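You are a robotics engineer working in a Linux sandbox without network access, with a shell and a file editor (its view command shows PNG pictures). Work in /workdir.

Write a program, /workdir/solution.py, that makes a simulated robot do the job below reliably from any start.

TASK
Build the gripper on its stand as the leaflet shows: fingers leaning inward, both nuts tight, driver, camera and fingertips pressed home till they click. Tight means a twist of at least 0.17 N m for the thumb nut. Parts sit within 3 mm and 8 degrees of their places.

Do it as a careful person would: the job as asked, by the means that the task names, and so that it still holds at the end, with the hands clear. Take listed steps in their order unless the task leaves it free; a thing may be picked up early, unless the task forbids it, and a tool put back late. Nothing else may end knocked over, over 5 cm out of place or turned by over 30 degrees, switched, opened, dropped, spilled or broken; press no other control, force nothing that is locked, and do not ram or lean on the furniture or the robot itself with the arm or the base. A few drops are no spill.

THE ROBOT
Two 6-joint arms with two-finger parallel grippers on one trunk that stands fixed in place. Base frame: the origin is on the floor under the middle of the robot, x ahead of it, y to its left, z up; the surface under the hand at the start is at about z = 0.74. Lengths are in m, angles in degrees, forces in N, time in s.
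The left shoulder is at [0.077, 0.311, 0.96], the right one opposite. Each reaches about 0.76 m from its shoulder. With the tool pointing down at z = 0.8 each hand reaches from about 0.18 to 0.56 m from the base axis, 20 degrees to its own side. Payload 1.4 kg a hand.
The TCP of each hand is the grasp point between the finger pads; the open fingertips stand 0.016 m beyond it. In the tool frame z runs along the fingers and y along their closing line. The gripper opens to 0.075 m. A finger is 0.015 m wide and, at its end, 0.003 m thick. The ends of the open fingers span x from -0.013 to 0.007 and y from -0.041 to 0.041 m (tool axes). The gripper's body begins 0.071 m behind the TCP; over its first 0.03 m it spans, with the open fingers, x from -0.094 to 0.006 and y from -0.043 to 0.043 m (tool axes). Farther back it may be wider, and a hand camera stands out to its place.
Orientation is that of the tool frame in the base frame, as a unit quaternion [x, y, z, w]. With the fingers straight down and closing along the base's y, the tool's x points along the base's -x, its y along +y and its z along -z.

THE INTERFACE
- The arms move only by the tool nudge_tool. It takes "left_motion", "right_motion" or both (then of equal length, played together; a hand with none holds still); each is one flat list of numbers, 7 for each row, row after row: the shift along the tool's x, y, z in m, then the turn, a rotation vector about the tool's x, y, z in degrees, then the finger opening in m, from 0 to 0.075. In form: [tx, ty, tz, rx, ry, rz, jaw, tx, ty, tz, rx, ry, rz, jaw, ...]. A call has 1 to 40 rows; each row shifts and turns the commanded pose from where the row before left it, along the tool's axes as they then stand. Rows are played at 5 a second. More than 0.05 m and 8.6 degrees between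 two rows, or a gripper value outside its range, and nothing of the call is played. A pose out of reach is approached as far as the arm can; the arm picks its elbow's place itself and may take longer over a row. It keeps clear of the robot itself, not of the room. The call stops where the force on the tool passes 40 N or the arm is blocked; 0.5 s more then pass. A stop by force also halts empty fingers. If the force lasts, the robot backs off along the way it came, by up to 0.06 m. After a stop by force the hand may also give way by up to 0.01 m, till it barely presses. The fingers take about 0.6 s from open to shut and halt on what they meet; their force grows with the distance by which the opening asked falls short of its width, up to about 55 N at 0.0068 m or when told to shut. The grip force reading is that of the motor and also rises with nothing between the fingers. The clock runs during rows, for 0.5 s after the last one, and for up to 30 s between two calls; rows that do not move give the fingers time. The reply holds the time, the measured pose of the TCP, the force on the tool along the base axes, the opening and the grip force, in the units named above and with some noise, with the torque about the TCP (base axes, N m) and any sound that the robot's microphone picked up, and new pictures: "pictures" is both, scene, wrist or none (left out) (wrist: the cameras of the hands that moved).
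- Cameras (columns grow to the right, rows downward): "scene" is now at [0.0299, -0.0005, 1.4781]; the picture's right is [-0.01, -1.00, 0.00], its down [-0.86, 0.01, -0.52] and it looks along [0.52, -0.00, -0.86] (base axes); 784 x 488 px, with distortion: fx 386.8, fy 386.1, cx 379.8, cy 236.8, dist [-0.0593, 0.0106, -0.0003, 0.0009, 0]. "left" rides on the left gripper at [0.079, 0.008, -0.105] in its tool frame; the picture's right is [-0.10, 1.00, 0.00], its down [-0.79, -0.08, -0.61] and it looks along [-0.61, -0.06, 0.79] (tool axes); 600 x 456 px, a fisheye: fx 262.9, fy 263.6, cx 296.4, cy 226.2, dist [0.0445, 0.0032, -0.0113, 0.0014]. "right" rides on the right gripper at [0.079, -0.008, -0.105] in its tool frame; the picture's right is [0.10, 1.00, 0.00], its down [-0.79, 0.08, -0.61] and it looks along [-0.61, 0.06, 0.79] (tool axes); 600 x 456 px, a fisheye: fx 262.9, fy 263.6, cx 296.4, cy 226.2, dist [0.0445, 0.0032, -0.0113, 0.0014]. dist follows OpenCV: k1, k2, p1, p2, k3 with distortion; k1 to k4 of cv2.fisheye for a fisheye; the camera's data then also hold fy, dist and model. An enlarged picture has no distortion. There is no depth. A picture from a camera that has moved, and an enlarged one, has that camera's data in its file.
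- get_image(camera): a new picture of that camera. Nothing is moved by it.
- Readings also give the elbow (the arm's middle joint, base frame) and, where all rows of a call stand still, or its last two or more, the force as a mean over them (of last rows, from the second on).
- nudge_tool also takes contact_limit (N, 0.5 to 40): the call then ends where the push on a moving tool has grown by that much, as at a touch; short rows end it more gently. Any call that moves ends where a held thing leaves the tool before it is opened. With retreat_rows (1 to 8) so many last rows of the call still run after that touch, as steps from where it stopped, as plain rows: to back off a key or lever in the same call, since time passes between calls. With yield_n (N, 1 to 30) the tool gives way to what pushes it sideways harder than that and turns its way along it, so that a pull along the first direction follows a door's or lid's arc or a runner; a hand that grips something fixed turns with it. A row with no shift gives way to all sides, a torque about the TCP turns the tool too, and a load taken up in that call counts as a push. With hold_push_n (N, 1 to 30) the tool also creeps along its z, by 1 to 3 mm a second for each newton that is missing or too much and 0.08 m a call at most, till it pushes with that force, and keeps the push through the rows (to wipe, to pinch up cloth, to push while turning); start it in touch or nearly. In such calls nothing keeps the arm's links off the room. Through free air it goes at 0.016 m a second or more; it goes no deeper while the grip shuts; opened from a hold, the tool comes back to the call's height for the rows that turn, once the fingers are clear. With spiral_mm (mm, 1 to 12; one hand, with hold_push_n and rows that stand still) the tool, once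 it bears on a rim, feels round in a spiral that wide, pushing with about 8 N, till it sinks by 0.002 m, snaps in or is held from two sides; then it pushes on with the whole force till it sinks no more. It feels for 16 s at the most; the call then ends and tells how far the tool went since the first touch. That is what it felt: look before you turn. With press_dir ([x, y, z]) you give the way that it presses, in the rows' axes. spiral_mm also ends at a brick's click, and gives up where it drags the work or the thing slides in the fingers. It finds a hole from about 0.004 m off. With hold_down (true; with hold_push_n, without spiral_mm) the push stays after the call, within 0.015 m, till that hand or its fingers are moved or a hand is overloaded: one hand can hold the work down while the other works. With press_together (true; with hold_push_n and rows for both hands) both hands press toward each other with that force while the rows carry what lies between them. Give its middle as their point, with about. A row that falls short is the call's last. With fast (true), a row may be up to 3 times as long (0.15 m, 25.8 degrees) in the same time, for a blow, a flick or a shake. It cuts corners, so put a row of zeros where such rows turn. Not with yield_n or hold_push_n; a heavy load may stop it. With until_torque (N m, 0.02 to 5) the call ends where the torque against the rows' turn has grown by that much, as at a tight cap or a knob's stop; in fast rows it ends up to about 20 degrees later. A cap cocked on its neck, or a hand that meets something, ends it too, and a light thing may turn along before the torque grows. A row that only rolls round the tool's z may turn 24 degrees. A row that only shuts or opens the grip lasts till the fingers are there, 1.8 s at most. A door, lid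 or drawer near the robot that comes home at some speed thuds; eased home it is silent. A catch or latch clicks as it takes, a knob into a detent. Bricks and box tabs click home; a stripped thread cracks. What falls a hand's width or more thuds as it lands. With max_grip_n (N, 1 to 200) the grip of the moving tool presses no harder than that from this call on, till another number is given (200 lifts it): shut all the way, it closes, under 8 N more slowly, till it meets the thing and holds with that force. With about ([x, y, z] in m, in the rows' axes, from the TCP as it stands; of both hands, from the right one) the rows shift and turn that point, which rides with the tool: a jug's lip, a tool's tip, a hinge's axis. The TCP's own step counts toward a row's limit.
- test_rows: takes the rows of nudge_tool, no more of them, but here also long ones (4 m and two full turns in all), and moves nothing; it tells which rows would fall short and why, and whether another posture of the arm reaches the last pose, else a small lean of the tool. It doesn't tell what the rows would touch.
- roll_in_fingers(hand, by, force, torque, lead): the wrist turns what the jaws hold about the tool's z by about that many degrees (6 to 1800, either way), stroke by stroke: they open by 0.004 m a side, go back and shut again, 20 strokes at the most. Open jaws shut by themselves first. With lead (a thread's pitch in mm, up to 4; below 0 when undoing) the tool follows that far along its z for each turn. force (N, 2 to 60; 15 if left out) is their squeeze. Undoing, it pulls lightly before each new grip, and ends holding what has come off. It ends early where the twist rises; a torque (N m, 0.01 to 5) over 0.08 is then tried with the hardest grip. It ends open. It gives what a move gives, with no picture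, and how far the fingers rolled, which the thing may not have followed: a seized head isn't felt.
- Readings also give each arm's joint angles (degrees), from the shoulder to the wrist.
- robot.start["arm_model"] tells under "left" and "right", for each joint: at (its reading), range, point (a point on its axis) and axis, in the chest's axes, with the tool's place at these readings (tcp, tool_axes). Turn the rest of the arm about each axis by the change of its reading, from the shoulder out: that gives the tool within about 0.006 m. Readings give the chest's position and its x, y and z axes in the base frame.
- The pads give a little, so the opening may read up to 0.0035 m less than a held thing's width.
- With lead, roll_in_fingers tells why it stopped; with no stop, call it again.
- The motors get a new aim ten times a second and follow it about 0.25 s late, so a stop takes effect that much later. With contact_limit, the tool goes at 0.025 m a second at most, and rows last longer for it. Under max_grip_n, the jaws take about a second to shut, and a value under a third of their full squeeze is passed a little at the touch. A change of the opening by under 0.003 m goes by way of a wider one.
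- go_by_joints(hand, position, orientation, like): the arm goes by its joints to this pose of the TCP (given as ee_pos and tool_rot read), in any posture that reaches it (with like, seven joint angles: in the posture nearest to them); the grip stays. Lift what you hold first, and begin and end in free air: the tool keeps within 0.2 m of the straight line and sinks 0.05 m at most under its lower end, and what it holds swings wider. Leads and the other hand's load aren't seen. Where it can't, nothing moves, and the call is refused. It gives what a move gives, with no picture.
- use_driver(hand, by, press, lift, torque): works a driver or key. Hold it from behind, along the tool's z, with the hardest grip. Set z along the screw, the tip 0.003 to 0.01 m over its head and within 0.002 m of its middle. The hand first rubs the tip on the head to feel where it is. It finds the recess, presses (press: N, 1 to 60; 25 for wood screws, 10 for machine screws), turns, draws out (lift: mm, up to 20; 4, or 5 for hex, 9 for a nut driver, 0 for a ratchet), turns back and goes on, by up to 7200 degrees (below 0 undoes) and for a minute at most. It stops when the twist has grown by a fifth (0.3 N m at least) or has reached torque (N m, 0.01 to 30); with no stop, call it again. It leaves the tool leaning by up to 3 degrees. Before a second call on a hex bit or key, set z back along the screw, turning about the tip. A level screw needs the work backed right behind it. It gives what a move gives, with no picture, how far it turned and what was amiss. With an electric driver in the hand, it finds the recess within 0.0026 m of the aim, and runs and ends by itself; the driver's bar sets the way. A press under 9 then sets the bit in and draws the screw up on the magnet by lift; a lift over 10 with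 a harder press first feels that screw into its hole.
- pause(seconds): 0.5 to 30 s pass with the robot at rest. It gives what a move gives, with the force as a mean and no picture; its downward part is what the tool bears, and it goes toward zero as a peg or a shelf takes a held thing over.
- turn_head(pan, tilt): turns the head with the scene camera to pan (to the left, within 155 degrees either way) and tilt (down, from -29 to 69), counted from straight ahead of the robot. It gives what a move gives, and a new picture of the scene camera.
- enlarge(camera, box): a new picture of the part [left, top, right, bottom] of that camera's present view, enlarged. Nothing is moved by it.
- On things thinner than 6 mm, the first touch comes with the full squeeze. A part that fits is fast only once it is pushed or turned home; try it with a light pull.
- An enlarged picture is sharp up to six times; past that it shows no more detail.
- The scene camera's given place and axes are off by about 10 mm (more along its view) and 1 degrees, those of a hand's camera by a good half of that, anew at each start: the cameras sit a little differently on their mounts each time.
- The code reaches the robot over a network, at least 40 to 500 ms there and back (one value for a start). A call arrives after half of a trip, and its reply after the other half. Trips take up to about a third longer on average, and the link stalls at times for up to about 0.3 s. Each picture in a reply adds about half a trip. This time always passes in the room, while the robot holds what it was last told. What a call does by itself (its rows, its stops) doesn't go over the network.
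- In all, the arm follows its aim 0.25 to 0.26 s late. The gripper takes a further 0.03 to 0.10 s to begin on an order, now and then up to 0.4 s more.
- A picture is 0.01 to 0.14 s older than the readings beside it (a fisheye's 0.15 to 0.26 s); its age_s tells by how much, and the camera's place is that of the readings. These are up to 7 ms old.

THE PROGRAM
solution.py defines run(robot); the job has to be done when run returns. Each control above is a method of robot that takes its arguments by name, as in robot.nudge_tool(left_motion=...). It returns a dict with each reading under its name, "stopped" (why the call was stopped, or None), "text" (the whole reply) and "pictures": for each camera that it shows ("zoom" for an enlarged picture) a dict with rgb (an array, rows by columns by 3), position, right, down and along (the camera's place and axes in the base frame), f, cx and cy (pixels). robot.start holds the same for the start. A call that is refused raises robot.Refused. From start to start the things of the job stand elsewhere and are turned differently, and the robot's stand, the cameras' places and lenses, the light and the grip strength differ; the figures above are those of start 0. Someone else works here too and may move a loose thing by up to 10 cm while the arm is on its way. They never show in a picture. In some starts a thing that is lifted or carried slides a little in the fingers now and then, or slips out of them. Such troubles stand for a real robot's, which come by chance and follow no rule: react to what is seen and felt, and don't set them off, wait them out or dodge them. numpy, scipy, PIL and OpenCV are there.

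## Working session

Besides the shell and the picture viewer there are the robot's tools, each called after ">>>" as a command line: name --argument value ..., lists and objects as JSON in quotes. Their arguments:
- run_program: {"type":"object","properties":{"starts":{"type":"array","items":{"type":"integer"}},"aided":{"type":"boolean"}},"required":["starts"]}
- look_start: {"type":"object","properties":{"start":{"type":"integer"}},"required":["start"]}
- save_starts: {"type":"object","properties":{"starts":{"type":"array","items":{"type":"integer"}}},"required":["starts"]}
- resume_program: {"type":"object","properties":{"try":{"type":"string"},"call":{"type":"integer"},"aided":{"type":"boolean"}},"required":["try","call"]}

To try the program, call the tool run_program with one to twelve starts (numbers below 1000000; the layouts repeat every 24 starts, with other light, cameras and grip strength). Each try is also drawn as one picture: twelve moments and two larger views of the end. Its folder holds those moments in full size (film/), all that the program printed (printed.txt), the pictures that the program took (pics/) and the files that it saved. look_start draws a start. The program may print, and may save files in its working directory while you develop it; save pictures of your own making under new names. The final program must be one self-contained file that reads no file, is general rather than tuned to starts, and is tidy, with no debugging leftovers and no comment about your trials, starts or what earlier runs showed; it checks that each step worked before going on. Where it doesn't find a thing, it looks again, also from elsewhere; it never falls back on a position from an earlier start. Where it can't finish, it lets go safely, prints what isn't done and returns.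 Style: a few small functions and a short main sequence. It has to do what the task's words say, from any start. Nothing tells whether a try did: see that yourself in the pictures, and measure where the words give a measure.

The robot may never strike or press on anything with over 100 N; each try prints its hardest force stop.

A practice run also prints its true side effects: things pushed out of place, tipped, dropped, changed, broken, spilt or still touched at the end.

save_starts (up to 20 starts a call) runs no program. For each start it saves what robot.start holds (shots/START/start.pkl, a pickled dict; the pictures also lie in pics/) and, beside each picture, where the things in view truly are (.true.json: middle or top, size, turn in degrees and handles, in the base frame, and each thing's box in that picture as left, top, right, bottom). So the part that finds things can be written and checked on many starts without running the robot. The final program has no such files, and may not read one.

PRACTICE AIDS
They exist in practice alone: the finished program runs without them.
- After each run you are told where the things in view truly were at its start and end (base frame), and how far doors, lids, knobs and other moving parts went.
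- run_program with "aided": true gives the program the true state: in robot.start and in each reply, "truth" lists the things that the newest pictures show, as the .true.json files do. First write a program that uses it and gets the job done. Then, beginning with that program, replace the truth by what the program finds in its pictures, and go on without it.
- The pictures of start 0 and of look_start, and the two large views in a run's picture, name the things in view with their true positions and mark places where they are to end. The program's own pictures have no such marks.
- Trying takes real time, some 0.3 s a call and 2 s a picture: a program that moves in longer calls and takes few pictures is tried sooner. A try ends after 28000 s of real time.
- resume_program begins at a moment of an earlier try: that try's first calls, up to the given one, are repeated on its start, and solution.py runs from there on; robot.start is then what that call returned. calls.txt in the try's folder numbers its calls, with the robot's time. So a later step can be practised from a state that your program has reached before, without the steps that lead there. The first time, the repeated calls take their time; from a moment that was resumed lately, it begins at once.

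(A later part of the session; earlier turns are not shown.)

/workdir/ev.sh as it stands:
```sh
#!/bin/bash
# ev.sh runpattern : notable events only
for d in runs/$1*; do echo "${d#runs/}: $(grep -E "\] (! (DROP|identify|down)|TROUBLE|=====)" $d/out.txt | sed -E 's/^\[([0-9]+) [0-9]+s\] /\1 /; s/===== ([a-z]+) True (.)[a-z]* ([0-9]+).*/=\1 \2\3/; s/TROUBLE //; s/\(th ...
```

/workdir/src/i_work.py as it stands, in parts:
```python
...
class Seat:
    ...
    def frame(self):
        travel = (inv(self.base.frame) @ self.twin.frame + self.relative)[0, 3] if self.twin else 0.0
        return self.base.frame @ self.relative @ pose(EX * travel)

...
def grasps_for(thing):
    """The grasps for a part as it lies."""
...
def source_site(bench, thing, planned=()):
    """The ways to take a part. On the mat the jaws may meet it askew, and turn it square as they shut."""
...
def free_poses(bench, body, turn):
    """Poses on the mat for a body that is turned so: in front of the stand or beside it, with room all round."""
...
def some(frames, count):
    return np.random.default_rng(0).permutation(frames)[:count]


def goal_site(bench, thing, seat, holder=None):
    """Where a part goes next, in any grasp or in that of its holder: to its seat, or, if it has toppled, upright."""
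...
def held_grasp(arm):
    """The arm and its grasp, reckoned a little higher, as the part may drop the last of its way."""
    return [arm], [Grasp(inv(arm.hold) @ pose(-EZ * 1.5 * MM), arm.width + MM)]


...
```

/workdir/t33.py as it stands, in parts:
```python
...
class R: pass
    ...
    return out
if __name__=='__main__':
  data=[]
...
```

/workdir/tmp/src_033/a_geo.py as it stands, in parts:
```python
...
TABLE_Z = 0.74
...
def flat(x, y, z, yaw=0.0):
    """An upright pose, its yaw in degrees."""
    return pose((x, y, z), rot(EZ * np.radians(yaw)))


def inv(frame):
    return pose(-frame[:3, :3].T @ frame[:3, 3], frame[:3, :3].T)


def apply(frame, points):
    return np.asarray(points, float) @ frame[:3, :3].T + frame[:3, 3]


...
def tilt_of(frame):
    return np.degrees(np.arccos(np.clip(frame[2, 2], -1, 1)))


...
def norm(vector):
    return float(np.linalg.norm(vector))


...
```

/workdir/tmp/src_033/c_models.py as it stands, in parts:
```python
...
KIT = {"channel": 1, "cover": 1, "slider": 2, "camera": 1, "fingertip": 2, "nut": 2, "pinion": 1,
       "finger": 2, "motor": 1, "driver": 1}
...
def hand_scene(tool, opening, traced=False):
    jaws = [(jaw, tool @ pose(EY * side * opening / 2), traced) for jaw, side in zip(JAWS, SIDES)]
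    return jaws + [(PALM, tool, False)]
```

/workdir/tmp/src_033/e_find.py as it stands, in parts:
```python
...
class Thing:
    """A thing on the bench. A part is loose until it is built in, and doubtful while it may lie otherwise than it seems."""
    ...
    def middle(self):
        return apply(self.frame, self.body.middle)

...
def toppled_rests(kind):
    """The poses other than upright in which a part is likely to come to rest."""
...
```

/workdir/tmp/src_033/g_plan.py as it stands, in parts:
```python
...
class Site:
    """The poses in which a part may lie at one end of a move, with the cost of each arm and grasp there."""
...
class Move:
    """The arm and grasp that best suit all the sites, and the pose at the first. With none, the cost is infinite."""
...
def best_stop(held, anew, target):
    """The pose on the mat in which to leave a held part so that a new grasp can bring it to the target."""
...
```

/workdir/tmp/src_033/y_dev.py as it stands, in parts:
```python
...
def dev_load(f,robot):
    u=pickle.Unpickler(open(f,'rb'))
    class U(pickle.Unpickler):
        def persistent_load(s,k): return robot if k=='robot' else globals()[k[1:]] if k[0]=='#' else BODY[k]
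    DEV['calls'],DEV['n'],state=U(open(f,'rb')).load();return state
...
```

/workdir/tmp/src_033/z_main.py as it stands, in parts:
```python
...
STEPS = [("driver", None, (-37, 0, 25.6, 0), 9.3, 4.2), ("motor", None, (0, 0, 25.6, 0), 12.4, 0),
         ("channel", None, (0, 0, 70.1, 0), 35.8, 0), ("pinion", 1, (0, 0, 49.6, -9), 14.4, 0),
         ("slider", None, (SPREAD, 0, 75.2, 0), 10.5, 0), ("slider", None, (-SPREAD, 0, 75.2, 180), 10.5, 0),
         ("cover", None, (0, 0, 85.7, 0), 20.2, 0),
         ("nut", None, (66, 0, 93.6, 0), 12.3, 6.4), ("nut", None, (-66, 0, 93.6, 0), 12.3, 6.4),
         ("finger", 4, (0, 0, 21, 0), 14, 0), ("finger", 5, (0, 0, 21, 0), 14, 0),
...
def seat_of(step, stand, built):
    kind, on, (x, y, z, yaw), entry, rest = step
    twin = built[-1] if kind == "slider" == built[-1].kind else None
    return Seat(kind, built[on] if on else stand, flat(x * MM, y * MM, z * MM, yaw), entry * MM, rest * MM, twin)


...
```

>>> run_program --starts '[100,101,102,103,104,105,106,107,108,109,110,111]' --aided true

```text
start 100: the program ran to its end; ended at 1940 s after 599 calls; force stops 0; side effects: none; picture: runs/033_start100/film.png
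truly, at the start (base frame, m): gear motor middle [0.358, 0.201, 0.772], turned 129.0 degrees; guide channel middle [0.16, 0.492, 0.748], turned -92.0 degrees; pinion middle [0.255, 0.725, 0.751], turned -59.0 degrees; slotted cover middle [0.519, 0.088, 0.744], turned 173.0 degrees; toothed slider middle [0.247, 0.403, 0.757], turned -45.0 degrees; gripper finger middle [0.298, 0.346, 0.774], turned -106.0 degrees; toothed slider middle [0.316, 0.601, 0.757], turned 25.0 degrees; gripper finger middle [0.541, 0.448, 0.774], turned 35.0 degrees; motor driver middle [0.433, 0.246, 0.756], turned -29.0 degrees; thumb nut middle [0.498, 0.471, 0.747], turned 129.0 degrees; rubber fingertip middle [0.281, 0.25, 0.753], turned 68.0 degrees; thumb nut middle [0.551, 0.264, 0.747], turned -150.0 degrees; rubber fingertip middle [0.541, 0.384, 0.753], turned 57.0 degrees; palm camera middle [0.115, 0.626, 0.754], turned 25.0 degrees; leaflet middle [0.515, 0.692, 0.873], turned -43.0 degrees
truly, at the end (base frame, m): gear motor middle [0.413, 0.414, 0.798], turned 89.0 degrees; guide channel middle [0.414, 0.414, 0.818], turned -45.0 degrees; pinion middle [0.413, 0.414, 0.826], turned 49.0 degrees; slotted cover middle [0.414, 0.414, 0.83], turned 135.0 degrees; toothed slider middle [0.401, 0.427, 0.833], turned 135.0 degrees; gripper finger middle [0.436, 0.393, 0.87], turned -45.0 degrees; toothed slider middle [0.426, 0.402, 0.833], turned -45.0 degrees; gripper finger middle [0.392, 0.436, 0.87], turned 135.0 degrees; motor driver middle [0.387, 0.44, 0.783], turned -45.0 degrees; thumb nut middle [0.46, 0.367, 0.841], turned -91.0 degrees; rubber fingertip middle [0.399, 0.429, 0.903], turned -46.0 degrees; thumb nut middle [0.367, 0.46, 0.841], turned 128.0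 degrees; rubber fingertip middle [0.429, 0.4, 0.903], turned -45.0 degrees; palm camera middle [0.381, 0.381, 0.799], turned -45.0 degrees
trouble: the nut slipped out of the fingers
The gripper is built.

start 101: the program ran to its end; ended at 2084 s after 666 calls; force stops 1, the hardest at 45 N; side effects: none; picture: runs/033_start101/film.png
truly, at the start (base frame, m): gear motor middle [0.63, 0.209, 0.772], turned -32.0 degrees; guide channel middle [0.35, 0.177, 0.748], turned 63.0 degrees; pinion middle [0.519, 0.13, 0.751], turned -3.0 degrees; slotted cover middle [0.329, -0.403, 0.744], turned -116.0 degrees; toothed slider middle [0.254, -0.025, 0.757], turned -13.0 degrees; gripper finger middle [0.446, -0.412, 0.774], turned 132.0 degrees; toothed slider middle [0.427, 0.356, 0.757], turned -80.0 degrees; gripper finger middle [0.542, -0.154, 0.774], turned 31.0 degrees; motor driver middle [0.557, -0.219, 0.756], turned 85.0 degrees; thumb nut middle [0.392, -0.517, 0.747], turned -48.0 degrees; rubber fingertip middle [0.402, 0.034, 0.753], turned 33.0 degrees; thumb nut middle [0.316, 0.055, 0.747], turned 137.0 degrees; rubber fingertip middle [0.533, -0.305, 0.753], turned 17.0 degrees; palm camera middle [0.537, -0.069, 0.754], turned -144.0 degrees; leaflet middle [0.715, -0.16, 0.873], turned -93.0 degrees
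truly, at the end (base frame, m): gear motor middle [0.435, -0.1, 0.798], turned -77.0 degrees; guide channel middle [0.435, -0.1, 0.818], turned 90.0 degrees; pinion middle [0.435, -0.1, 0.826], turned -67.0 degrees; slotted cover middle [0.435, -0.099, 0.83], turned -90.0 degrees; toothed slider middle [0.435, -0.118, 0.833], turned -91.0 degrees; gripper finger middle [0.434, -0.131, 0.87], turned -91.0 degrees; gripper finger middle [0.435, -0.069, 0.87], turned 90.0 degrees; motor driver middle [0.435, -0.063, 0.783], turned -90.0 degrees; thumb nut middle [0.435, -0.034, 0.841], turned -63.0 degrees; rubber fingertip middle [0.435, -0.079, 0.903], turned 90.0 degrees; thumb nut middle [0.435, -0.166, 0.841], turned 110.0 degrees; rubber fingertip middle [0.435, -0.121, 0.903], turned 89.0 degrees; palm camera middle [0.389, -0.1, 0.799], turned -89.0 degrees
trouble: stopped in row 3 (left hand): the force on the tool passed its limit at 45 N (the readings are from after the stop); the commanded pose is now the measured one
trouble: the camera is not where it was
The gripper is built.

start 102: the program ran to its end; ended at 1679 s after 461 calls; force stops 4, the hardest at 40 N; side effects: none; picture: runs/033_start102/film.png
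truly, at the start (base frame, m): gear motor middle [0.294, 0.178, 0.772], turned -70.0 degrees; guide channel middle [0.378, 0.324, 0.748], turned -69.0 degrees; pinion middle [0.651, -0.131, 0.751], turned 48.0 degrees; slotted cover middle [0.446, -0.461, 0.744], turned 91.0 degrees; toothed slider middle [0.504, 0.197, 0.757], turned -173.0 degrees; gripper finger middle [0.55, -0.176, 0.774], turned -14.0 degrees; toothed slider middle [0.631, 0.161, 0.757], turned -136.0 degrees; gripper finger middle [0.531, -0.276, 0.774], turned 92.0 degrees; motor driver middle [0.545, 0.327, 0.756], turned -155.0 degrees; thumb nut middle [0.401, 0.077, 0.747], turned 65.0 degrees; rubber fingertip middle [0.57, -0.098, 0.753], turned -125.0 degrees; thumb nut middle [0.451, -0.204, 0.747], turned 20.0 degrees; rubber fingertip middle [0.583, -0.329, 0.753], turned 61.0 degrees; palm camera middle [0.628, -0.062, 0.754], turned -99.0 degrees
truly, at the end (base frame, m): gear motor middle [0.485, -0.05, 0.798], turned -117.0 degrees; guide channel middle [0.485, -0.05, 0.818], turned -90.0 degrees; pinion middle [0.485, -0.05, 0.826], turned 17.0 degrees; slotted cover middle [0.485, -0.05, 0.83], turned -90.0 degrees; toothed slider middle [0.485, -0.066, 0.833], turned -91.0 degrees; gripper finger middle [0.55, -0.176, 0.774], turned -14.0 degrees; toothed slider middle [0.485, -0.033, 0.833], turned 90.0 degrees; gripper finger middle [0.531, -0.276, 0.774], turned 92.0 degrees; motor driver middle [0.485, -0.013, 0.783], turned 90.0 degrees; thumb nut middle [0.332, 0.002, 0.747], turned 14.0 degrees; rubber fingertip middle [0.357, -0.087, 0.753], turned -94.0 degrees; thumb nut middle [0.485, -0.116, 0.841], turned -111.0 degrees; rubber fingertip middle [0.583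, -0.329, 0.753], turned 61.0 degrees; palm camera middle [0.628, -0.062, 0.754], turned -99.0 degrees
trouble: the fingertip slipped out of the fingers
trouble: the pinion is not where it was
trouble: the nut slipped out of the fingers
trouble: the hand does not get round the nut
trouble: the hand does not get round the nut
trouble: stopped in row 1 (left hand): the force on the tool passed its limit at 40 N (the readings are from after the stop); the commanded pose is now the measured one
trouble: stopped in row 1 (left hand): the force on the tool passed its limit at 40 N (the readings are from after the stop); the commanded pose is now the measured one
trouble: stopped in row 1 (right hand): the force on the tool passed its limit at 40 N (the readings are from after the stop); the commanded pose is now the measured one
trouble: the hand does not get round the nut
trouble: stopped in row 1 (left hand): the force on the tool passed its limit at 40 N (the readings are from after the stop); the commanded pose is now the measured one
Given up, as stopped in row 1 (left hand): the force on the tool passed its limit at 40 N (the readings are from after the stop); the commanded pose is now the measured one. Not done: nut, finger, finger, fingertip, fingertip, camera, centring.

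start 103: the program ran to its end; ended at 1804 s after 638 calls; force stops 0; side effects: none; picture: runs/033_start103/film.png
truly, at the start (base frame, m): gear motor middle [0.553, -0.027, 0.772], turned -155.0 degrees; guide channel middle [0.283, 0.405, 0.748], turned -65.0 degrees; pinion middle [0.584, 0.165, 0.751], turned 81.0 degrees; slotted cover middle [0.378, -0.437, 0.744], turned -50.0 degrees; toothed slider middle [0.253, 0.031, 0.757], turned 73.0 degrees; gripper finger middle [0.282, -0.217, 0.774], turned 76.0 degrees; toothed slider middle [0.417, 0.349, 0.757], turned -159.0 degrees; gripper finger middle [0.334, -0.256, 0.774], turned 144.0 degrees; motor driver middle [0.321, 0.155, 0.756], turned -131.0 degrees; thumb nut middle [0.322, 0.023, 0.747], turned -102.0 degrees; rubber fingertip middle [0.236, -0.097, 0.753], turned 76.0 degrees; thumb nut middle [0.415, 0.09, 0.747], turned -67.0 degrees; rubber fingertip middle [0.298, -0.076, 0.753], turned 180.0 degrees; palm camera middle [0.39, 0.142, 0.754], turned -144.0 degrees; leaflet middle [0.715, -0.179, 0.873], turned -85.0 degrees
truly, at the end (base frame, m): gear motor middle [0.435, -0.05, 0.798], turned 127.0 degrees; guide channel middle [0.435, -0.05, 0.818], turned -90.0 degrees; pinion middle [0.435, -0.05, 0.826], turned 44.0 degrees; slotted cover middle [0.435, -0.05, 0.83], turned 90.0 degrees; toothed slider middle [0.435, -0.068, 0.833], turned -90.0 degrees; gripper finger middle [0.436, -0.018, 0.87], turned 89.0 degrees; gripper finger middle [0.436, -0.081, 0.87], turned -90.0 degrees; motor driver middle [0.435, -0.013, 0.783], turned 90.0 degrees; thumb nut middle [0.435, -0.116, 0.841], turned -140.0 degrees; rubber fingertip middle [0.436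, -0.027, 0.903], turned 88.0 degrees; thumb nut middle [0.435, 0.016, 0.841], turned -32.0 degrees; rubber fingertip middle [0.436, -0.071, 0.903], turned 89.0 degrees; palm camera middle [0.389, -0.05, 0.799], turned -90.0 degrees
trouble: the channel is not where it was
The gripper is built.

start 104: the program ran to its end; ended at 2148 s after 683 calls; force stops 1, the hardest at 40 N; side effects: none; picture: runs/033_start104/film.png
truly, at the start (base frame, m): gear motor middle [0.538, 0.316, 0.772], turned -111.0 degrees; guide channel middle [0.376, 0.284, 0.748], turned -21.0 degrees; pinion middle [0.595, 0.053, 0.751], turned -94.0 degrees; slotted cover middle [0.311, -0.4, 0.744], turned 98.0 degrees; toothed slider middle [0.371, 0.123, 0.757], turned 18.0 degrees; gripper finger middle [0.512, -0.304, 0.774], turned 172.0 degrees; toothed slider middle [0.292, 0.401, 0.757], turned -95.0 degrees; gripper finger middle [0.332, -0.219, 0.774], turned 145.0 degrees; motor driver middle [0.664, 0.132, 0.756], turned -32.0 degrees; thumb nut middle [0.526, -0.233, 0.747], turned -167.0 degrees; rubber fingertip middle [0.391, -0.461, 0.753], turned -46.0 degrees; thumb nut middle [0.586, -0.085, 0.747], turned -137.0 degrees; rubber fingertip middle [0.605, -0.198, 0.753], turned -110.0 degrees; palm camera middle [0.478, 0.173, 0.754], turned -104.0 degrees
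truly, at the end (base frame, m): gear motor middle [0.485, -0.05, 0.798], turned -112.0 degrees; guide channel middle [0.485, -0.05, 0.818], turned -90.0 degrees; pinion middle [0.485, -0.049, 0.826], turned -103.0 degrees; slotted cover middle [0.485, -0.05, 0.83], turned -90.0 degrees; toothed slider middle [0.485, -0.068, 0.833], turned -91.0 degrees; gripper finger middle [0.485, -0.081, 0.87], turned -91.0 degrees; gripper finger middle [0.486, -0.019, 0.87], turned 89.0 degrees; motor driver middle [0.485, -0.013, 0.783], turned -90.0 degrees; thumb nut middle [0.485, -0.116, 0.841], turned 168.0 degrees; rubber fingertip middle [0.485, -0.07, 0.903], turned -91.0 degrees; thumb nut middle [0.485, 0.016, 0.841], turned 176.0 degrees; rubber fingertip middle [0.485, -0.029, 0.903], turned -92.0 degrees; palm camera middle [0.439, -0.05, 0.799], turned -90.0 degrees
trouble: stopped in row 1 (left hand): the force on the tool passed its limit at 40 N (the readings are from after the stop); the commanded pose is now the measured one
The gripper is built.

start 105: the program ran to its end; ended at 1872 s after 606 calls; force stops 0; side effects: none; picture: runs/033_start105/film.png
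truly, at the start (base frame, m): gear motor middle [0.564, 0.199, 0.772], turned -116.0 degrees; guide channel middle [0.32, 0.366, 0.748], turned -8.0 degrees; pinion middle [0.599, -0.051, 0.751], turned 91.0 degrees; slotted cover middle [0.416, -0.454, 0.744], turned -73.0 degrees; toothed slider middle [0.323, 0.177, 0.757], turned 158.0 degrees; gripper finger middle [0.525, -0.114, 0.774], turned -61.0 degrees; toothed slider middle [0.323, 0.079, 0.757], turned -88.0 degrees; gripper finger middle [0.285, -0.361, 0.774], turned -146.0 degrees; motor driver middle [0.331, 0.265, 0.756], turned -94.0 degrees; thumb nut middle [0.256, -0.204, 0.747], turned -7.0 degrees; rubber fingertip middle [0.372, -0.257, 0.753], turned 99.0 degrees; thumb nut middle [0.394, 0.058, 0.747], turned -1.0 degrees; rubber fingertip middle [0.504, -0.247, 0.753], turned 61.0 degrees; palm camera middle [0.313, -0.116, 0.754], turned -130.0 degrees
truly, at the end (base frame, m): gear motor middle [0.435, -0.1, 0.798], turned -175.0 degrees; guide channel middle [0.435, -0.1, 0.818], turned -90.0 degrees; pinion middle [0.435, -0.1, 0.826], turned 82.0 degrees; slotted cover middle [0.435, -0.1, 0.83], turned 90.0 degrees; gripper finger middle [0.436, -0.067, 0.87], turned 90.0 degrees; toothed slider middle [0.435, -0.118, 0.833], turned -90.0 degrees; gripper finger middle [0.435, -0.132, 0.87], turned -90.0 degrees; motor driver middle [0.435, -0.063, 0.783], turned 90.0 degrees; thumb nut middle [0.435, -0.034, 0.841], turned -14.0 degrees; rubber fingertip middle [0.436, -0.076, 0.903], turned 89.0 degrees; thumb nut middle [0.435, -0.166, 0.841], turned -102.0 degrees; rubber fingertip middle [0.435, -0.122, 0.904], turned 89.0 degrees; palm camera middle [0.389, -0.1, 0.799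], turned -90.0 degrees
The gripper is built.

start 106: the program ran to its end; ended at 2058 s after 655 calls; force stops 0; side effects: none; picture: runs/033_start106/film.png
truly, at the start (base frame, m): gear motor middle [0.339, 0.053, 0.772], turned -79.0 degrees; guide channel middle [0.342, 0.196, 0.748], turned -87.0 degrees; pinion middle [0.275, 0.063, 0.751], turned -54.0 degrees; slotted cover middle [0.324, -0.096, 0.744], turned 64.0 degrees; toothed slider middle [0.421, 0.157, 0.757], turned -9.0 degrees; gripper finger middle [0.511, -0.375, 0.774], turned -124.0 degrees; toothed slider middle [0.431, 0.376, 0.757], turned 57.0 degrees; gripper finger middle [0.334, -0.437, 0.774], turned 97.0 degrees; motor driver middle [0.33, 0.324, 0.756], turned -29.0 degrees; thumb nut middle [0.611, -0.033, 0.747], turned 67.0 degrees; rubber fingertip middle [0.563, -0.293, 0.753], turned 64.0 degrees; thumb nut middle [0.434, -0.236, 0.747], turned 42.0 degrees; rubber fingertip middle [0.298, -0.238, 0.753], turned -142.0 degrees; palm camera middle [0.52, 0.101, 0.754], turned 16.0 degrees
truly, at the end (base frame, m): gear motor middle [0.485, -0.1, 0.798], turned -33.0 degrees; guide channel middle [0.485, -0.1, 0.818], turned -90.0 degrees; pinion middle [0.485, -0.1, 0.826], turned 45.0 degrees; slotted cover middle [0.485, -0.1, 0.83], turned 90.0 degrees; toothed slider middle [0.484, -0.118, 0.833], turned -90.0 degrees; gripper finger middle [0.486, -0.068, 0.87], turned 89.0 degrees; gripper finger middle [0.484, -0.131, 0.87], turned -90.0 degrees; motor driver middle [0.485, -0.063, 0.783], turned -90.0 degrees; thumb nut middle [0.485, -0.034, 0.841], turned 29.0 degrees; rubber fingertip middle [0.484, -0.121, 0.903], turned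 89.0 degrees; thumb nut middle [0.485, -0.166, 0.841], turned 170.0 degrees; rubber fingertip middle [0.485, -0.076, 0.904], turned -92.0 degrees; palm camera middle [0.439, -0.1, 0.799], turned 90.0 degrees
trouble: the nut is not where it was
The gripper is built.

start 107: the program ran to its end; ended at 2192 s after 795 calls; force stops 0; side effects: none; picture: runs/033_start107/film.png
truly, at the start (base frame, m): gear motor middle [0.342, 0.156, 0.772], turned -70.0 degrees; guide channel middle [0.479, 0.228, 0.748], turned -45.0 degrees; pinion middle [0.363, -0.07, 0.751], turned -2.0 degrees; slotted cover middle [0.391, -0.304, 0.744], turned 33.0 degrees; toothed slider middle [0.524, 0.361, 0.757], turned 136.0 degrees; gripper finger middle [0.569, -0.268, 0.774], turned 96.0 degrees; toothed slider middle [0.384, 0.024, 0.757], turned -80.0 degrees; gripper finger middle [0.544, -0.359, 0.774], turned 68.0 degrees; motor driver middle [0.587, 0.049, 0.756], turned 137.0 degrees; thumb nut middle [0.634, -0.103, 0.747], turned -81.0 degrees; rubber fingertip middle [0.635, -0.063, 0.753], turned 81.0 degrees; thumb nut middle [0.407, -0.122, 0.747], turned 73.0 degrees; rubber fingertip middle [0.556, -0.431, 0.753], turned 128.0 degrees; palm camera middle [0.318, 0.034, 0.754], turned 147.0 degrees
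truly, at the end (base frame, m): gear motor middle [0.535, -0.1, 0.798], turned -83.0 degrees; guide channel middle [0.535, -0.099, 0.818], turned -90.0 degrees; pinion middle [0.535, -0.1, 0.826], turned 9.0 degrees; slotted cover middle [0.535, -0.099, 0.83], turned -90.0 degrees; toothed slider middle [0.535, -0.082, 0.833], turned 89.0 degrees; gripper finger middle [0.536, -0.068, 0.87], turned 89.0 degrees; toothed slider middle [0.535, -0.118, 0.833], turned -89.0 degrees; gripper finger middle [0.535, -0.131, 0.87], turned -89.0 degrees; motor driver middle [0.535, -0.063, 0.783], turned 90.0 degrees; thumb nut middle [0.535, -0.166, 0.841], turned -139.0 degrees; rubber fingertip middle [0.535, -0.121, 0.903], turned 91.0 degrees; thumb nut middle [0.535, -0.034, 0.841], turned 66.0 degrees; rubber fingertip middle [0.535, -0.076, 0.904], turned 88.0 degrees; palm camera middle [0.489, -0.1, 0.799], turned 90.0 degrees
trouble: the grip missed the fingertip
trouble: the hand does not get round the fingertip
The gripper is built.

start 108: the program ran to its end; ended at 2074 s after 726 calls; force stops 0; side effects: none; picture: runs/033_start108/film.png
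truly, at the start (base frame, m): gear motor middle [0.592, -0.006, 0.772], turned -17.0 degrees; guide channel middle [0.335, 0.337, 0.748], turned -105.0 degrees; pinion middle [0.349, 0.124, 0.751], turned -9.0 degrees; slotted cover middle [0.365, -0.242, 0.744], turned 89.0 degrees; toothed slider middle [0.436, 0.202, 0.757], turned -176.0 degrees; gripper finger middle [0.525, -0.409, 0.774], turned 104.0 degrees; toothed slider middle [0.481, 0.311, 0.757], turned 48.0 degrees; gripper finger middle [0.447, -0.296, 0.774], turned 115.0 degrees; motor driver middle [0.306, 0.193, 0.756], turned -27.0 degrees; thumb nut middle [0.396, 0.103, 0.747], turned 52.0 degrees; rubber fingertip middle [0.514, -0.324, 0.753], turned -63.0 degrees; thumb nut middle [0.377, -0.1, 0.747], turned 120.0 degrees; rubber fingertip middle [0.493, -0.201, 0.753], turned 110.0 degrees; palm camera middle [0.484, 0.093, 0.754], turned -107.0 degrees
truly, at the end (base frame, m): gear motor middle [0.485, -0.05, 0.798], turned -66.0 degrees; guide channel middle [0.485, -0.05, 0.818], turned 90.0 degrees; pinion middle [0.485, -0.049, 0.826], turned -171.0 degrees; slotted cover middle [0.485, -0.05, 0.83], turned 90.0 degrees; toothed slider middle [0.485, -0.067, 0.833], turned -90.0 degrees; gripper finger middle [0.486, -0.019, 0.87], turned 90.0 degrees; gripper finger middle [0.486, -0.081, 0.87], turned -90.0 degrees; motor driver middle [0.485, -0.013, 0.783], turned -90.0 degrees; thumb nut middle [0.485, 0.016, 0.841], turned 13.0 degrees; rubber fingertip middle [0.486, -0.029, 0.904], turned -91.0 degrees; thumb nut middle [0.485, -0.116, 0.841], turned -90.0 degrees; rubber fingertip middle [0.486, -0.072, 0.903], turned 90.0 degrees; palm camera middle [0.439, -0.05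, 0.799], turned -90.0 degrees
trouble: the channel slipped out of the fingers
trouble: the fingertip is not where it was
The gripper is built.

start 109: the program ran to its end; ended at 1807 s after 627 calls; force stops 0; side effects: none; picture: runs/033_start109/film.png
truly, at the start (base frame, m): gear motor middle [0.269, 0.117, 0.772], turned 75.0 degrees; guide channel middle [0.257, 0.243, 0.748], turned 51.0 degrees; pinion middle [0.533, -0.078, 0.751], turned 150.0 degrees; slotted cover middle [0.43, -0.412, 0.744], turned -178.0 degrees; toothed slider middle [0.272, -0.078, 0.757], turned 85.0 degrees; gripper finger middle [0.293, -0.242, 0.774], turned -153.0 degrees; toothed slider middle [0.578, 0.175, 0.757], turned 175.0 degrees; gripper finger middle [0.412, -0.3, 0.774], turned 120.0 degrees; motor driver middle [0.488, 0.114, 0.756], turned 29.0 degrees; thumb nut middle [0.348, -0.534, 0.747], turned 49.0 degrees; rubber fingertip middle [0.508, -0.252, 0.753], turned -12.0 degrees; thumb nut middle [0.233, -0.311, 0.747], turned 138.0 degrees; rubber fingertip middle [0.303, -0.334, 0.753], turned 151.0 degrees; palm camera middle [0.404, 0.282, 0.754], turned -49.0 degrees
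truly, at the end (base frame, m): gear motor middle [0.435, -0.1, 0.798], turned 60.0 degrees; guide channel middle [0.435, -0.1, 0.818], turned 90.0 degrees; pinion middle [0.435, -0.1, 0.826], turned -29.0 degrees; slotted cover middle [0.435, -0.1, 0.83], turned -90.0 degrees; toothed slider middle [0.435, -0.118, 0.833], turned -90.0 degrees; gripper finger middle [0.435, -0.07, 0.87], turned 90.0 degrees; gripper finger middle [0.435, -0.131, 0.87], turned -90.0 degrees; motor driver middle [0.435, -0.063, 0.783], turned -90.0 degrees; thumb nut middle [0.435, -0.166, 0.841], turned 24.0 degrees; rubber fingertip middle [0.435, -0.121, 0.903], turned 90.0 degrees; thumb nut middle [0.435, -0.034, 0.841], turned -66.0 degrees; rubber fingertip middle [0.435, -0.08, 0.903], turned 89.0 degrees; palm camera middle [0.389, -0.1, 0.799], turned -90.0 degrees
trouble: the channel is not where it was
The gripper is built.

start 110: the program ran to its end; ended at 1801 s after 638 calls; force stops 0; side effects: none; picture: runs/033_start110/film.png
truly, at the start (base frame, m): gear motor middle [0.38, 0.124, 0.772], turned 174.0 degrees; guide channel middle [0.512, 0.445, 0.748], turned 85.0 degrees; pinion middle [0.326, 0.165, 0.751], turned -132.0 degrees; slotted cover middle [0.317, -0.324, 0.744], turned 74.0 degrees; toothed slider middle [0.319, 0.285, 0.757], turned 109.0 degrees; gripper finger middle [0.373, -0.195, 0.774], turned 81.0 degrees; toothed slider middle [0.403, 0.539, 0.757], turned -15.0 degrees; gripper finger middle [0.525, -0.168, 0.774], turned 84.0 degrees; motor driver middle [0.311, -0.021, 0.756], turned -86.0 degrees; thumb nut middle [0.592, -0.202, 0.747], turned 15.0 degrees; rubber fingertip middle [0.458, -0.066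, 0.753], turned 146.0 degrees; thumb nut middle [0.568, 0.08, 0.747], turned -21.0 degrees; rubber fingertip middle [0.391, -0.255, 0.753], turned 23.0 degrees; palm camera middle [0.454, 0.259, 0.754], turned -45.0 degrees
truly, at the end (base frame, m): gear motor middle [0.485, 0.05, 0.798], turned 115.0 degrees; guide channel middle [0.485, 0.05, 0.818], turned -90.0 degrees; pinion middle [0.485, 0.05, 0.826], turned -33.0 degrees; slotted cover middle [0.485, 0.05, 0.83], turned 90.0 degrees; toothed slider middle [0.485, 0.068, 0.833], turned 89.0 degrees; gripper finger middle [0.485, 0.081, 0.87], turned 89.0 degrees; toothed slider middle [0.485, 0.032, 0.833], turned -90.0 degrees; gripper finger middle [0.485, 0.019, 0.87], turned -90.0 degrees; motor driver middle [0.485, 0.087, 0.783], turned -90.0 degrees; thumb nut middle [0.485, -0.016, 0.841], turned 18.0 degrees; rubber fingertip middle [0.485, 0.071, 0.903], turned 88.0 degrees; thumb nut middle [0.485, 0.116, 0.841], turned -61.0 degrees; rubber fingertip middle [0.486, 0.029, 0.903], turned 90.0 degrees; palm camera middle [0.439, 0.05, 0.799], turned -90.0 degrees
The gripper is built.

start 111: the program ran to its end; ended at 1770 s after 645 calls; force stops 0; side effects: none; picture: runs/033_start111/film.png
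truly, at the start (base frame, m): gear motor middle [0.409, 0.206, 0.772], turned 122.0 degrees; guide channel middle [0.326, 0.416, 0.748], turned -35.0 degrees; pinion middle [0.493, 0.204, 0.751], turned -78.0 degrees; slotted cover middle [0.343, -0.245, 0.744], turned 168.0 degrees; toothed slider middle [0.333, 0.048, 0.757], turned 179.0 degrees; gripper finger middle [0.532, -0.335, 0.774], turned -23.0 degrees; toothed slider middle [0.547, 0.428, 0.757], turned 155.0 degrees; gripper finger middle [0.433, -0.161, 0.774], turned 39.0 degrees; motor driver middle [0.346, 0.125, 0.756], turned -16.0 degrees; thumb nut middle [0.618, 0.066, 0.747], turned -71.0 degrees; rubber fingertip middle [0.306, -0.04, 0.753], turned -80.0 degrees; thumb nut middle [0.555, -0.402, 0.747], turned -60.0 degrees; rubber fingertip middle [0.483, -0.095, 0.753], turned 57.0 degrees; palm camera middle [0.463, 0.272, 0.754], turned 114.0 degrees
truly, at the end (base frame, m): gear motor middle [0.485, 0.05, 0.798], turned 63.0 degrees; guide channel middle [0.485, 0.05, 0.818], turned -90.0 degrees; pinion middle [0.485, 0.05, 0.826], turned -65.0 degrees; slotted cover middle [0.485, 0.05, 0.83], turned -90.0 degrees; toothed slider middle [0.485, 0.031, 0.833], turned -90.0 degrees; gripper finger middle [0.486, 0.018, 0.87], turned -90.0 degrees; toothed slider middle [0.485, 0.068, 0.833], turned 89.0 degrees; gripper finger middle [0.486, 0.082, 0.87], turned 89.0 degrees; motor driver middle [0.485, 0.087, 0.783], turned -90.0 degrees; thumb nut middle [0.485, 0.116, 0.841], turned -154.0 degrees; rubber fingertip middle [0.485, 0.072, 0.903], turned -92.0 degrees; thumb nut middle [0.485, -0.016, 0.841], turned -73.0 degrees; rubber fingertip middle [0.486, 0.029, 0.903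], turned 89.0 degrees; palm camera middle [0.439, 0.05, 0.799], turned 90.0 degrees
The gripper is built.
```

```bash
cd /workdir; ./ev.sh 033 | cut -c1-900; cat rng.sh; cat rw.py
```

```text
033_start100: 305 =nut l0;311 nut slipped;319 id 0.79 [645 289 747. ] [0. 0. 1.] (0);
033_start101: 558 =camera r22;565 down camera [420. 80.] 0;576 =camera l42;588 stopped in row 3 (left hand):  45 N ;589 down camera [ 300. -120.] 0;597 id 0.60 [ 306 -125 754] [ 0. 0. -1.] (0);601 =camera r168;603 camera is not where it was;609 id 0.90 [ 309 -136 754] [0. 0. 1.] (0);
033_start102: 22 =fingertip r26;27 down fingertip [380. -80.] 0;28 fingertip slipped;36 id 0.90 [370 -87. 752] [0. 0. 1.] (0);119 =pinion r38;121 pinion is not where it was;127 id 0.95 [598 -96 751. ] [0. 0. 1.] (0);312 =nut l22;317 nut slipped;325 id 0.69 [338 0.64 747. ] [ 0. 0. -1.] (180);328 =nut r168;335 down nut [340. -0.] 180;341 id 0.70 [343 1.85 747. ] [ 0. 0. -1.] (180);344 =nut r168;352 hand does not get round nut;357 =nut r168;360 hand does not get round nut;365 =nut l168;372 stopped in row 1 (left hand):  40 N ;379 =nut l168;388 stopped in row 1 (left hand):  40 N ;395 =nut r168;401 down nut [340. -0.] 180;409 id 0.72 [341 -0.04 747. ] [ 0. 0. -1.] (180);412 =nut r168;419 down nut [340. -0.] 180;425 id 0.74 [342 1.63 747. ] [ 0. 0. -1.] (180);428 =nut r168;435 stopped in row 1 (right hand):  40 N ;442 =nut l168;445 hand does not get round nut;450 =nut l168;457 stopped in row
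033_start103: 67 =channel l26;69 channel is not where it was;75 id 0.85 [277 314 747 ] [0. 0. 1.] (0);
033_start104: 94 =channel l34;98 stopped in row 1 (left hand):  40 N ;
033_start105: 71 =channel l0;78 down channel [460. 280.] 0;564 =camera r10;569 down camera [340. -0.] 0;
033_start106: 216 =nut r10;217 nut is not where it was;223 id 0.74 [ 361 -231 747. ] [0. 0. 1.] (0);
033_start107: 21 =nut r46;27 down nut [ 500. -240.] 0;33 =fingertip r42;39 grip missed fingertip;43 =fingertip l46;46 hand does not get round fingertip;50 =fingertip r46;56 down fingertip [420. -40.] 0;131 =channel l10;137 down channel [380. 160.] 0;
033_start108: 56 =channel l38;63 channel slipped;71 id 0.86 [334 342 747 ] [0. 0. 1.] (0);613 =fingertip r30;614 fingertip is not where it was;620 id 0.96 [ 426 -276 752] [0. 0. 1.] (0);
033_start109: 58 =channel l10;60 channel is not where it was;67 id 0.84 [291 149 747 ] [0. 0. 1.] (0);
033_start110: 
033_start111: 
#!/bin/bash
# rng.sh run from to pattern
awk -v a=$2 -v b=$3 '{n=substr($1,2)+0} n>=a && n<=b' runs/$1/out.txt | grep -E "${4:-.}" | sed -E 's/ lag \[[^]]*\]//; s/^\[([0-9]+) [0-9]+s\]/\1/; s/ q 0.*//; s/([0-9]\.[0-9])[0-9]( |\])/\1\2/g; s/\[ /[/g; s/ \]/]/g' | cut -c1-${W:-150} | head -${N:-60}
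import sys,re
run,a,b=sys.argv[1],int(sys.argv[2]),int(sys.argv[3])
for l in open(f'runs/{run}/raw.txt'):
    n=int(l.split()[0])
    if a<=n<=b and 'enlarge' not in l[:20] and 'turn_head' not in l[:20]:
        h='left' if 'left' in l[:45] else 'right'
        g=lambda k:(re.search(h+'_'+k+r': ([^|]*) \|',l) or [0,''])[1].replace(', ',' ')
        print(n,l.split()[1][:5],re.search(r'\{.*?\}',l)[0][2:22].replace("_motion'",'')[:10],g('ee_pos'),'F',g('ft_force'),'T',g('wrist_torque'),g('width'),g('joint angles'))
```

```bash
cd /workdir && N=70 W=170 ./rng.sh 033_start102 312 390 "=====|pick|TROUBLE|>>|hold|down|identify|seat|moved"
```

```text
312 ===== nut True left 22 [0. 0. 10.5] 23.7 1.3 skew 0.00
313 pick 0 [3.3 2.2 32.6] [0.3 -0.1 0.8] b 79 F [-0.5 -1. 2.]
314 pick 1 [-2.5 0.2 -0.1] [0.1 0.4 -0.0] b 82 F [-2.3 1.1 2.2]
315 hold [-0.7 0.0 0.0 0.1 -0.2 -0.0] -1.30
317 ! moved nut 107 to [325. 1.] tilt 180
317 >> nudge_tool ['stopped in row 8 (left hand): the held thing left the tool; the commanded pose is now the measured one']
317 TROUBLE the nut slipped out of the fingers
325 ! identify nut 0.6 [338.5 0.6 747.] [0. 0. -1.] ([0.325, 0.001, 0.747], 180)
328 ===== nut True right 168 [0. 0. 10.5] 23.7 0.0 skew 0.00
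329 pick 0 [-0.8 4.7 30.4] [0.0 0.0 1.4] b 84 F [-0.4 -2.3 2.2]
330 pick 1 [-0.7 -0.9 3.1] [0.0 0.0 -0.2] b 85 F [-2.5 -4.2 11.4]
331 pick 1 [-0.8 -0.4 3.1] [-0.0 -0.0 -0.7] b 85 F [-3. -6. 14.6]
332 pick 1 [-1.2 0.5 2.9] [0.0 0.4 -0.2] b 85 F [-2.5 -5.3 20.2]
333 pick 1 [-0.4 0.8 2.8] [0.0 0.2 -0.2] b 85 F [-3.2 -3.9 26.2]
334 hold [0.4 -0.0 2.6 -0.0 0.0 0.0] -1.00
335 ! down nut [340. -0.] 180
340 seat nut 0.7 [-1.9 -0.8 -0.1] [-0.4 -0.4 0.1] -0.1 51.35
341 ! identify nut 0.7 [343.5 1.8 747.] [0. 0. -1.] ([0.33, 0.002, 0.747], 180)
342 ! moved nut 5 to [330. 2.] tilt 180
344 ===== nut True right 168 [0. 0. 10.5] 23.7 0.0 skew 0.00
346 pick 0 [-2.7 4.4 29.2] [0.2 0.1 1.3] b 80 F [3. 2.2 1.1]
347 pick 1 [0.8 0.4 3.2] [-0.2 0.0 -0.2] b 80 F [-0.1 -0.1 6.8]
348 pick 1 [-0.7 -0.2 3.3] [-0.2 -0.2 0.0] b 81 F [-1.8 -3.2 11.6]
349 pick 1 [-0.0 1.8 3.1] [0.1 0.1 0.2] b 81 F [-0.7 -0.2 14.7]
350 pick 1 [0.9 -2.2 3.1] [-0.2 0.1 0.0] b 80 F [1. 1.2 19.5]
351 pick 1 [0.7 -2.0 3.3] [-0.4 -0.4 0.0] b 81 F [-0.9 -1.6 23.1]
352 pick 1 [0.8 -2.3 3.2] [-0.1 -0.1 -0.1] b 81 F [0.4 -0.1 25.2]
352 TROUBLE the hand does not get round the nut
357 ===== nut True right 168 [0. 0. 10.5] 23.7 0.0 skew 0.00
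358 pick 0 [-2.9 4.3 31.] [0.2 0.2 1.3] b 80 F [-2.2 -3.5 2.3]
359 pick 1 [-0.9 0.6 3.7] [0.4 0.1 0.2] b 81 F [-3.4 -4.7 12.4]
360 pick 1 [-0.1 0.1 3.8] [0.2 0.0 0.1] b 81 F [-2.6 -4.9 16.9]
360 TROUBLE the hand does not get round the nut
365 ===== nut True left 168 [0. 0. 10.5] 23.7 0.0 skew 0.00
366 pick 0 [1.3 2.0 29.9] [0.5 -0.0 0.1] b 79 F [-2.1 3.7 2.4]
367 pick 1 [-3.2 -0.5 3.4] [-0.2 0.2 0.2] b 81 F [-4.3 5.2 11.]
368 pick 1 [0.2 0.7 3.3] [0.1 -0.0 -0.2] b 80 F [0.1 0.4 14.7]
369 pick 1 [0.5 -1.1 3.1] [-0.4 -0.1 -0.2] b 80 F [-1.4 3.1 20.4]
370 pick 1 [0.7 -1.1 3.1] [-0. -0.0 0.0] b 80 F [-3.8 4.2 24.4]
371 pick 1 [0.7 -1.0 3.2] [-0. 0.2 0.1] b 80 F [-2.3 2.5 27.9]
372 >> nudge_tool ['stopped in row 1 (left hand): the force on the tool passed its limit at 40 N (the readings are from after the stop); the commanded pose is now the mea
372 TROUBLE stopped in row 1 (left hand): the force on the tool passed its limit at 40 N (the readings are from after the stop); the commanded pose is now the measured on
379 ===== nut True left 168 [0. 0. 10.5] 23.7 0.0 skew 0.00
381 pick 0 [-2.7 -0.1 29.7] [0.7 -0.0 0.4] b 79 F [-3.6 3.7 1.2]
382 pick 1 [-2.2 0.1 3.7] [-0.4 0.7 0.1] b 79 F [-5.9 5.1 10.6]
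383 pick 1 [0.1 0.6 3.3] [0.2 -0.0 -0.1] b 79 F [0.2 -2.6 15.5]
384 pick 1 [-0.0 -0.2 3.3] [0.5 -0.2 -0.7] b 80 F [-0.8 -2.4 22.2]
385 pick 1 [1.2 0.1 3.4] [0.1 -0.1 0.0] b 79 F [-2.6 0.9 26.5]
386 pick 1 [1.3 0.1 3.4] [0.1 0.0 -0.0] b 79 F [-3.8 2.3 29.3]
387 pick 1 [1.1 0.2 3.6] [-0.0 -0.4 0.4] b 79 F [-1.7 -2.4 30.7]
388 >> nudge_tool ['stopped in row 1 (left hand): the force on the tool passed its limit at 40 N (the readings are from after the stop); the commanded pose is now the mea
388 TROUBLE stopped in row 1 (left hand): the force on the tool passed its limit at 40 N (the readings are from after the stop); the commanded pose is now the measured on
```

```bash
cd /workdir && for d in runs/02[5-9]* runs/03*; do [ -f $d/out.txt ] && awk -v d=${d#runs/} '/! DROP/{k="DROP"} /TROUBLE the .* slipped/{if(k!="DROP")k="slip"; w=1; next} w&&/! identify/{s=$0; sub(/.*\], /,"",s); sub(/\)/,"",s); print k,$5,substr(s,1,8); w=0;k=""}' $d/out.txt; done | sort | uniq -c | awk '{printf "%s %s %s x%s; ",$2,$3,$4,$1}'; echo; ls runs/033_start102 | grep ck_; cat > t44.py <<'EOF'
exec(open('t33.py').read().split("if __name__")[0])
import time,sys
kinds=sys.argv[1:] or list(KIT)
for kind in kinds:
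  n=[s[0] for s in STEPS].index(kind)
  for rest in toppled_rests(kind):
    out=[]
    for run,spot,yaw in (('033_start110',(.33,-.08),20),('033_start111',(.42,-.35),130),('033_start105',(.58,.08),260)):
        b,built=dev_load(glob.glob(f'runs/{run}/ck_{n}_*')[0],R());seat=seat_of(STEPS[n],b.stand,built)
        b.things=[t for t in b.things if not t.loose or (t.kind!=kind and norm(t.middle[:2]-spot)>.1)]
        th=Thing(kind,flat(*spot,TABLE_Z,yaw)@rest);b.things.append(th);th.seat=seat
        try:
            src,goal=source_site(b,th),goal_site(b,th,seat);m=Move(src,goal);how='D'
            if np.isinf(m.cost):
                m=Move(src);arm=m.arm;arm.held,arm.hold,arm.width=th,inv(m.grasp.tool),m.grasp.width;b.things.remove(th)
                frames=some(free_poses(b,th.body,th.frame[:3,:3]),1000)
                th.frame=best_stop(Site(*held_grasp(arm),frames,b.things,.016,.045,.6),Site(b.arms,grasps_for(th),frames,b.things,.016,.045,.6),goal_site(b,th,seat))
                b.things.append(th);arm.held=None;src,goal=source_site(b,th),goal_site(b,th,seat);m=Move(src,goal);how='R'
            g=Move(goal,src);tool=m.frame@m.grasp.tool
            tip=min(apply(f,bd.corners)[:,2].min() for bd,f,_ in hand_scene(tool,m.opening)[:2])-TABLE_Z
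            out.append(f'{how}{m.cost:.0f}>{tilt_of(g.frame):.0f} tip{tip*1000:.0f}')
        except Exception as e: out.append(repr(e)[:30])
    print(kind,round(tilt_of(rest)),rest[2,:3].round(1),out,flush=True)
EOF
time python t44.py
```

```text
DROP camera 90 x1; DROP finger 112 x1; DROP finger 82 x1; DROP finger 95 x1; DROP nut 0 x2; DROP pinion 112 x1; DROP pinion 180 x1; DROP slider 0 x1; slip channel 0 x3; slip cover 0 x2; slip fingertip 0 x1; slip motor 0 x1; slip nut 0 x1; slip nut 180 x1; 
ck_0_21.pkl
ck_1_58.pkl
ck_2_79.pkl
ck_3_118.pkl
ck_4_144.pkl
ck_5_169.pkl
ck_6_212.pkl
ck_7_240.pkl
ck_8_307.pkl
channel 180 [ 0.  0. -1.] ['D6>80 tip-1', 'D5>80 tip-1', 'D7>80 tip-1']
cover 180 [ 0.  0. -1.] ['D6>80 tip-7', 'D5>80 tip-6', 'D7>80 tip-7']
slider 116 [ 0.6  0.7 -0.4] ['R9>52 tip-2', 'D12>59 tip-1', 'D11>52 tip-2']
slider 142 [ 0.6  0.2 -0.8] ['D9>55 tip2', 'R8>55 tip3', 'D8>55 tip2']
slider 97 [-1.   0.  -0.1] ['D10>17 tip1', 'D8>17 tip0', 'R8>17 tip1']
slider 118 [ 0.   0.9 -0.5] ['D13>48 tip6', 'D10>38 tip6', 'D10>38 tip5']
slider 118 [-0.  -0.9 -0.5] ['D7>28 tip5', 'D7>28 tip5', 'R7>28 tip5']
camera 90 [0. 1. 0.] ['D4>0 tip4', 'D8>10 tip4', 'D4>0 tip4']
camera 90 [-1.  0.  0.] ['D9>20 tip16', 'D4>0 tip15', 'D9>10 tip15']
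camera 148 [-0.  -0.5 -0.8] ['D10>68 tip4', 'D10>68 tip4', 'R10>68 tip4']
camera 180 [ 0.  0. -1.] ['D10>100 tip1', 'D7>90 tip1', 'D9>90 tip1']
fingertip 90 [0. 1. 0.] ['D6>10 tip4', 'D7>10 tip4', 'D6>10 tip3']
fingertip 90 [-1.  0.  0.] ['D9>20 tip1', 'D7>10 tip0', 'D12>20 tip0']
fingertip 180 [ 0.  0. -1.] ['D10>100 tip5', 'D10>100 tip5', 'D10>100 tip5']
nut 41 [ 0.6 -0.1  0.8] ['D1>3 tip4', 'D1>3 tip6', 'R1>3 tip5']
nut 90 [-0.9  0.5  0. ] ['D8>20 tip5', 'D6>10 tip4', "Trouble('there is no room on t"]
nut 180 [ 0.  0. -1.] ['D10>100 tip-4', 'D10>100 tip-4', 'D10>100 tip-4']
pinion 110 [-0.8  0.6 -0.3] ['D12>40 tip1', 'D11>30 tip5', 'R10>30 tip-0']
pinion 180 [ 0.  0. -1.] ['D11>100 tip10', 'D11>100 tip10', 'D11>100 tip10']
finger 95 [ 0.   1.  -0.1] ['D5>5 tip2', 'D6>5 tip3', 'D5>5 tip2']
finger 112 [-0.9  0.  -0.4] ['D10>32 tip1', 'D6>12 tip0', 'D6>12 tip0']
finger 82 [1.  0.  0.1] ['D6>12 tip8', 'D4>2 tip5', 'D4>2 tip6']
finger 95 [-0.  -1.  -0.1] ['D5>5 tip2', 'D5>5 tip2', 'R5>5 tip2']
motor 90 [-0.1  1.   0. ] ['D8>21 tip6', 'D4>6 tip7', 'D4>6 tip4']
driver 90 [-1.  0.  0.] ['D9>20 tip2', 'D7>10 tip1', 'R5>0 tip1']
driver 90 [0. 1. 0.] ['D10>20 tip14', 'D13>20 tip14', 'D7>10 tip13']
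driver 180 [ 0.  0. -1.] ['D8>90 tip6', 'D8>90 tip6', 'D11>100 tip6']
real	2m14.265s
user	1m59.585s
sys	0m15.423s
```

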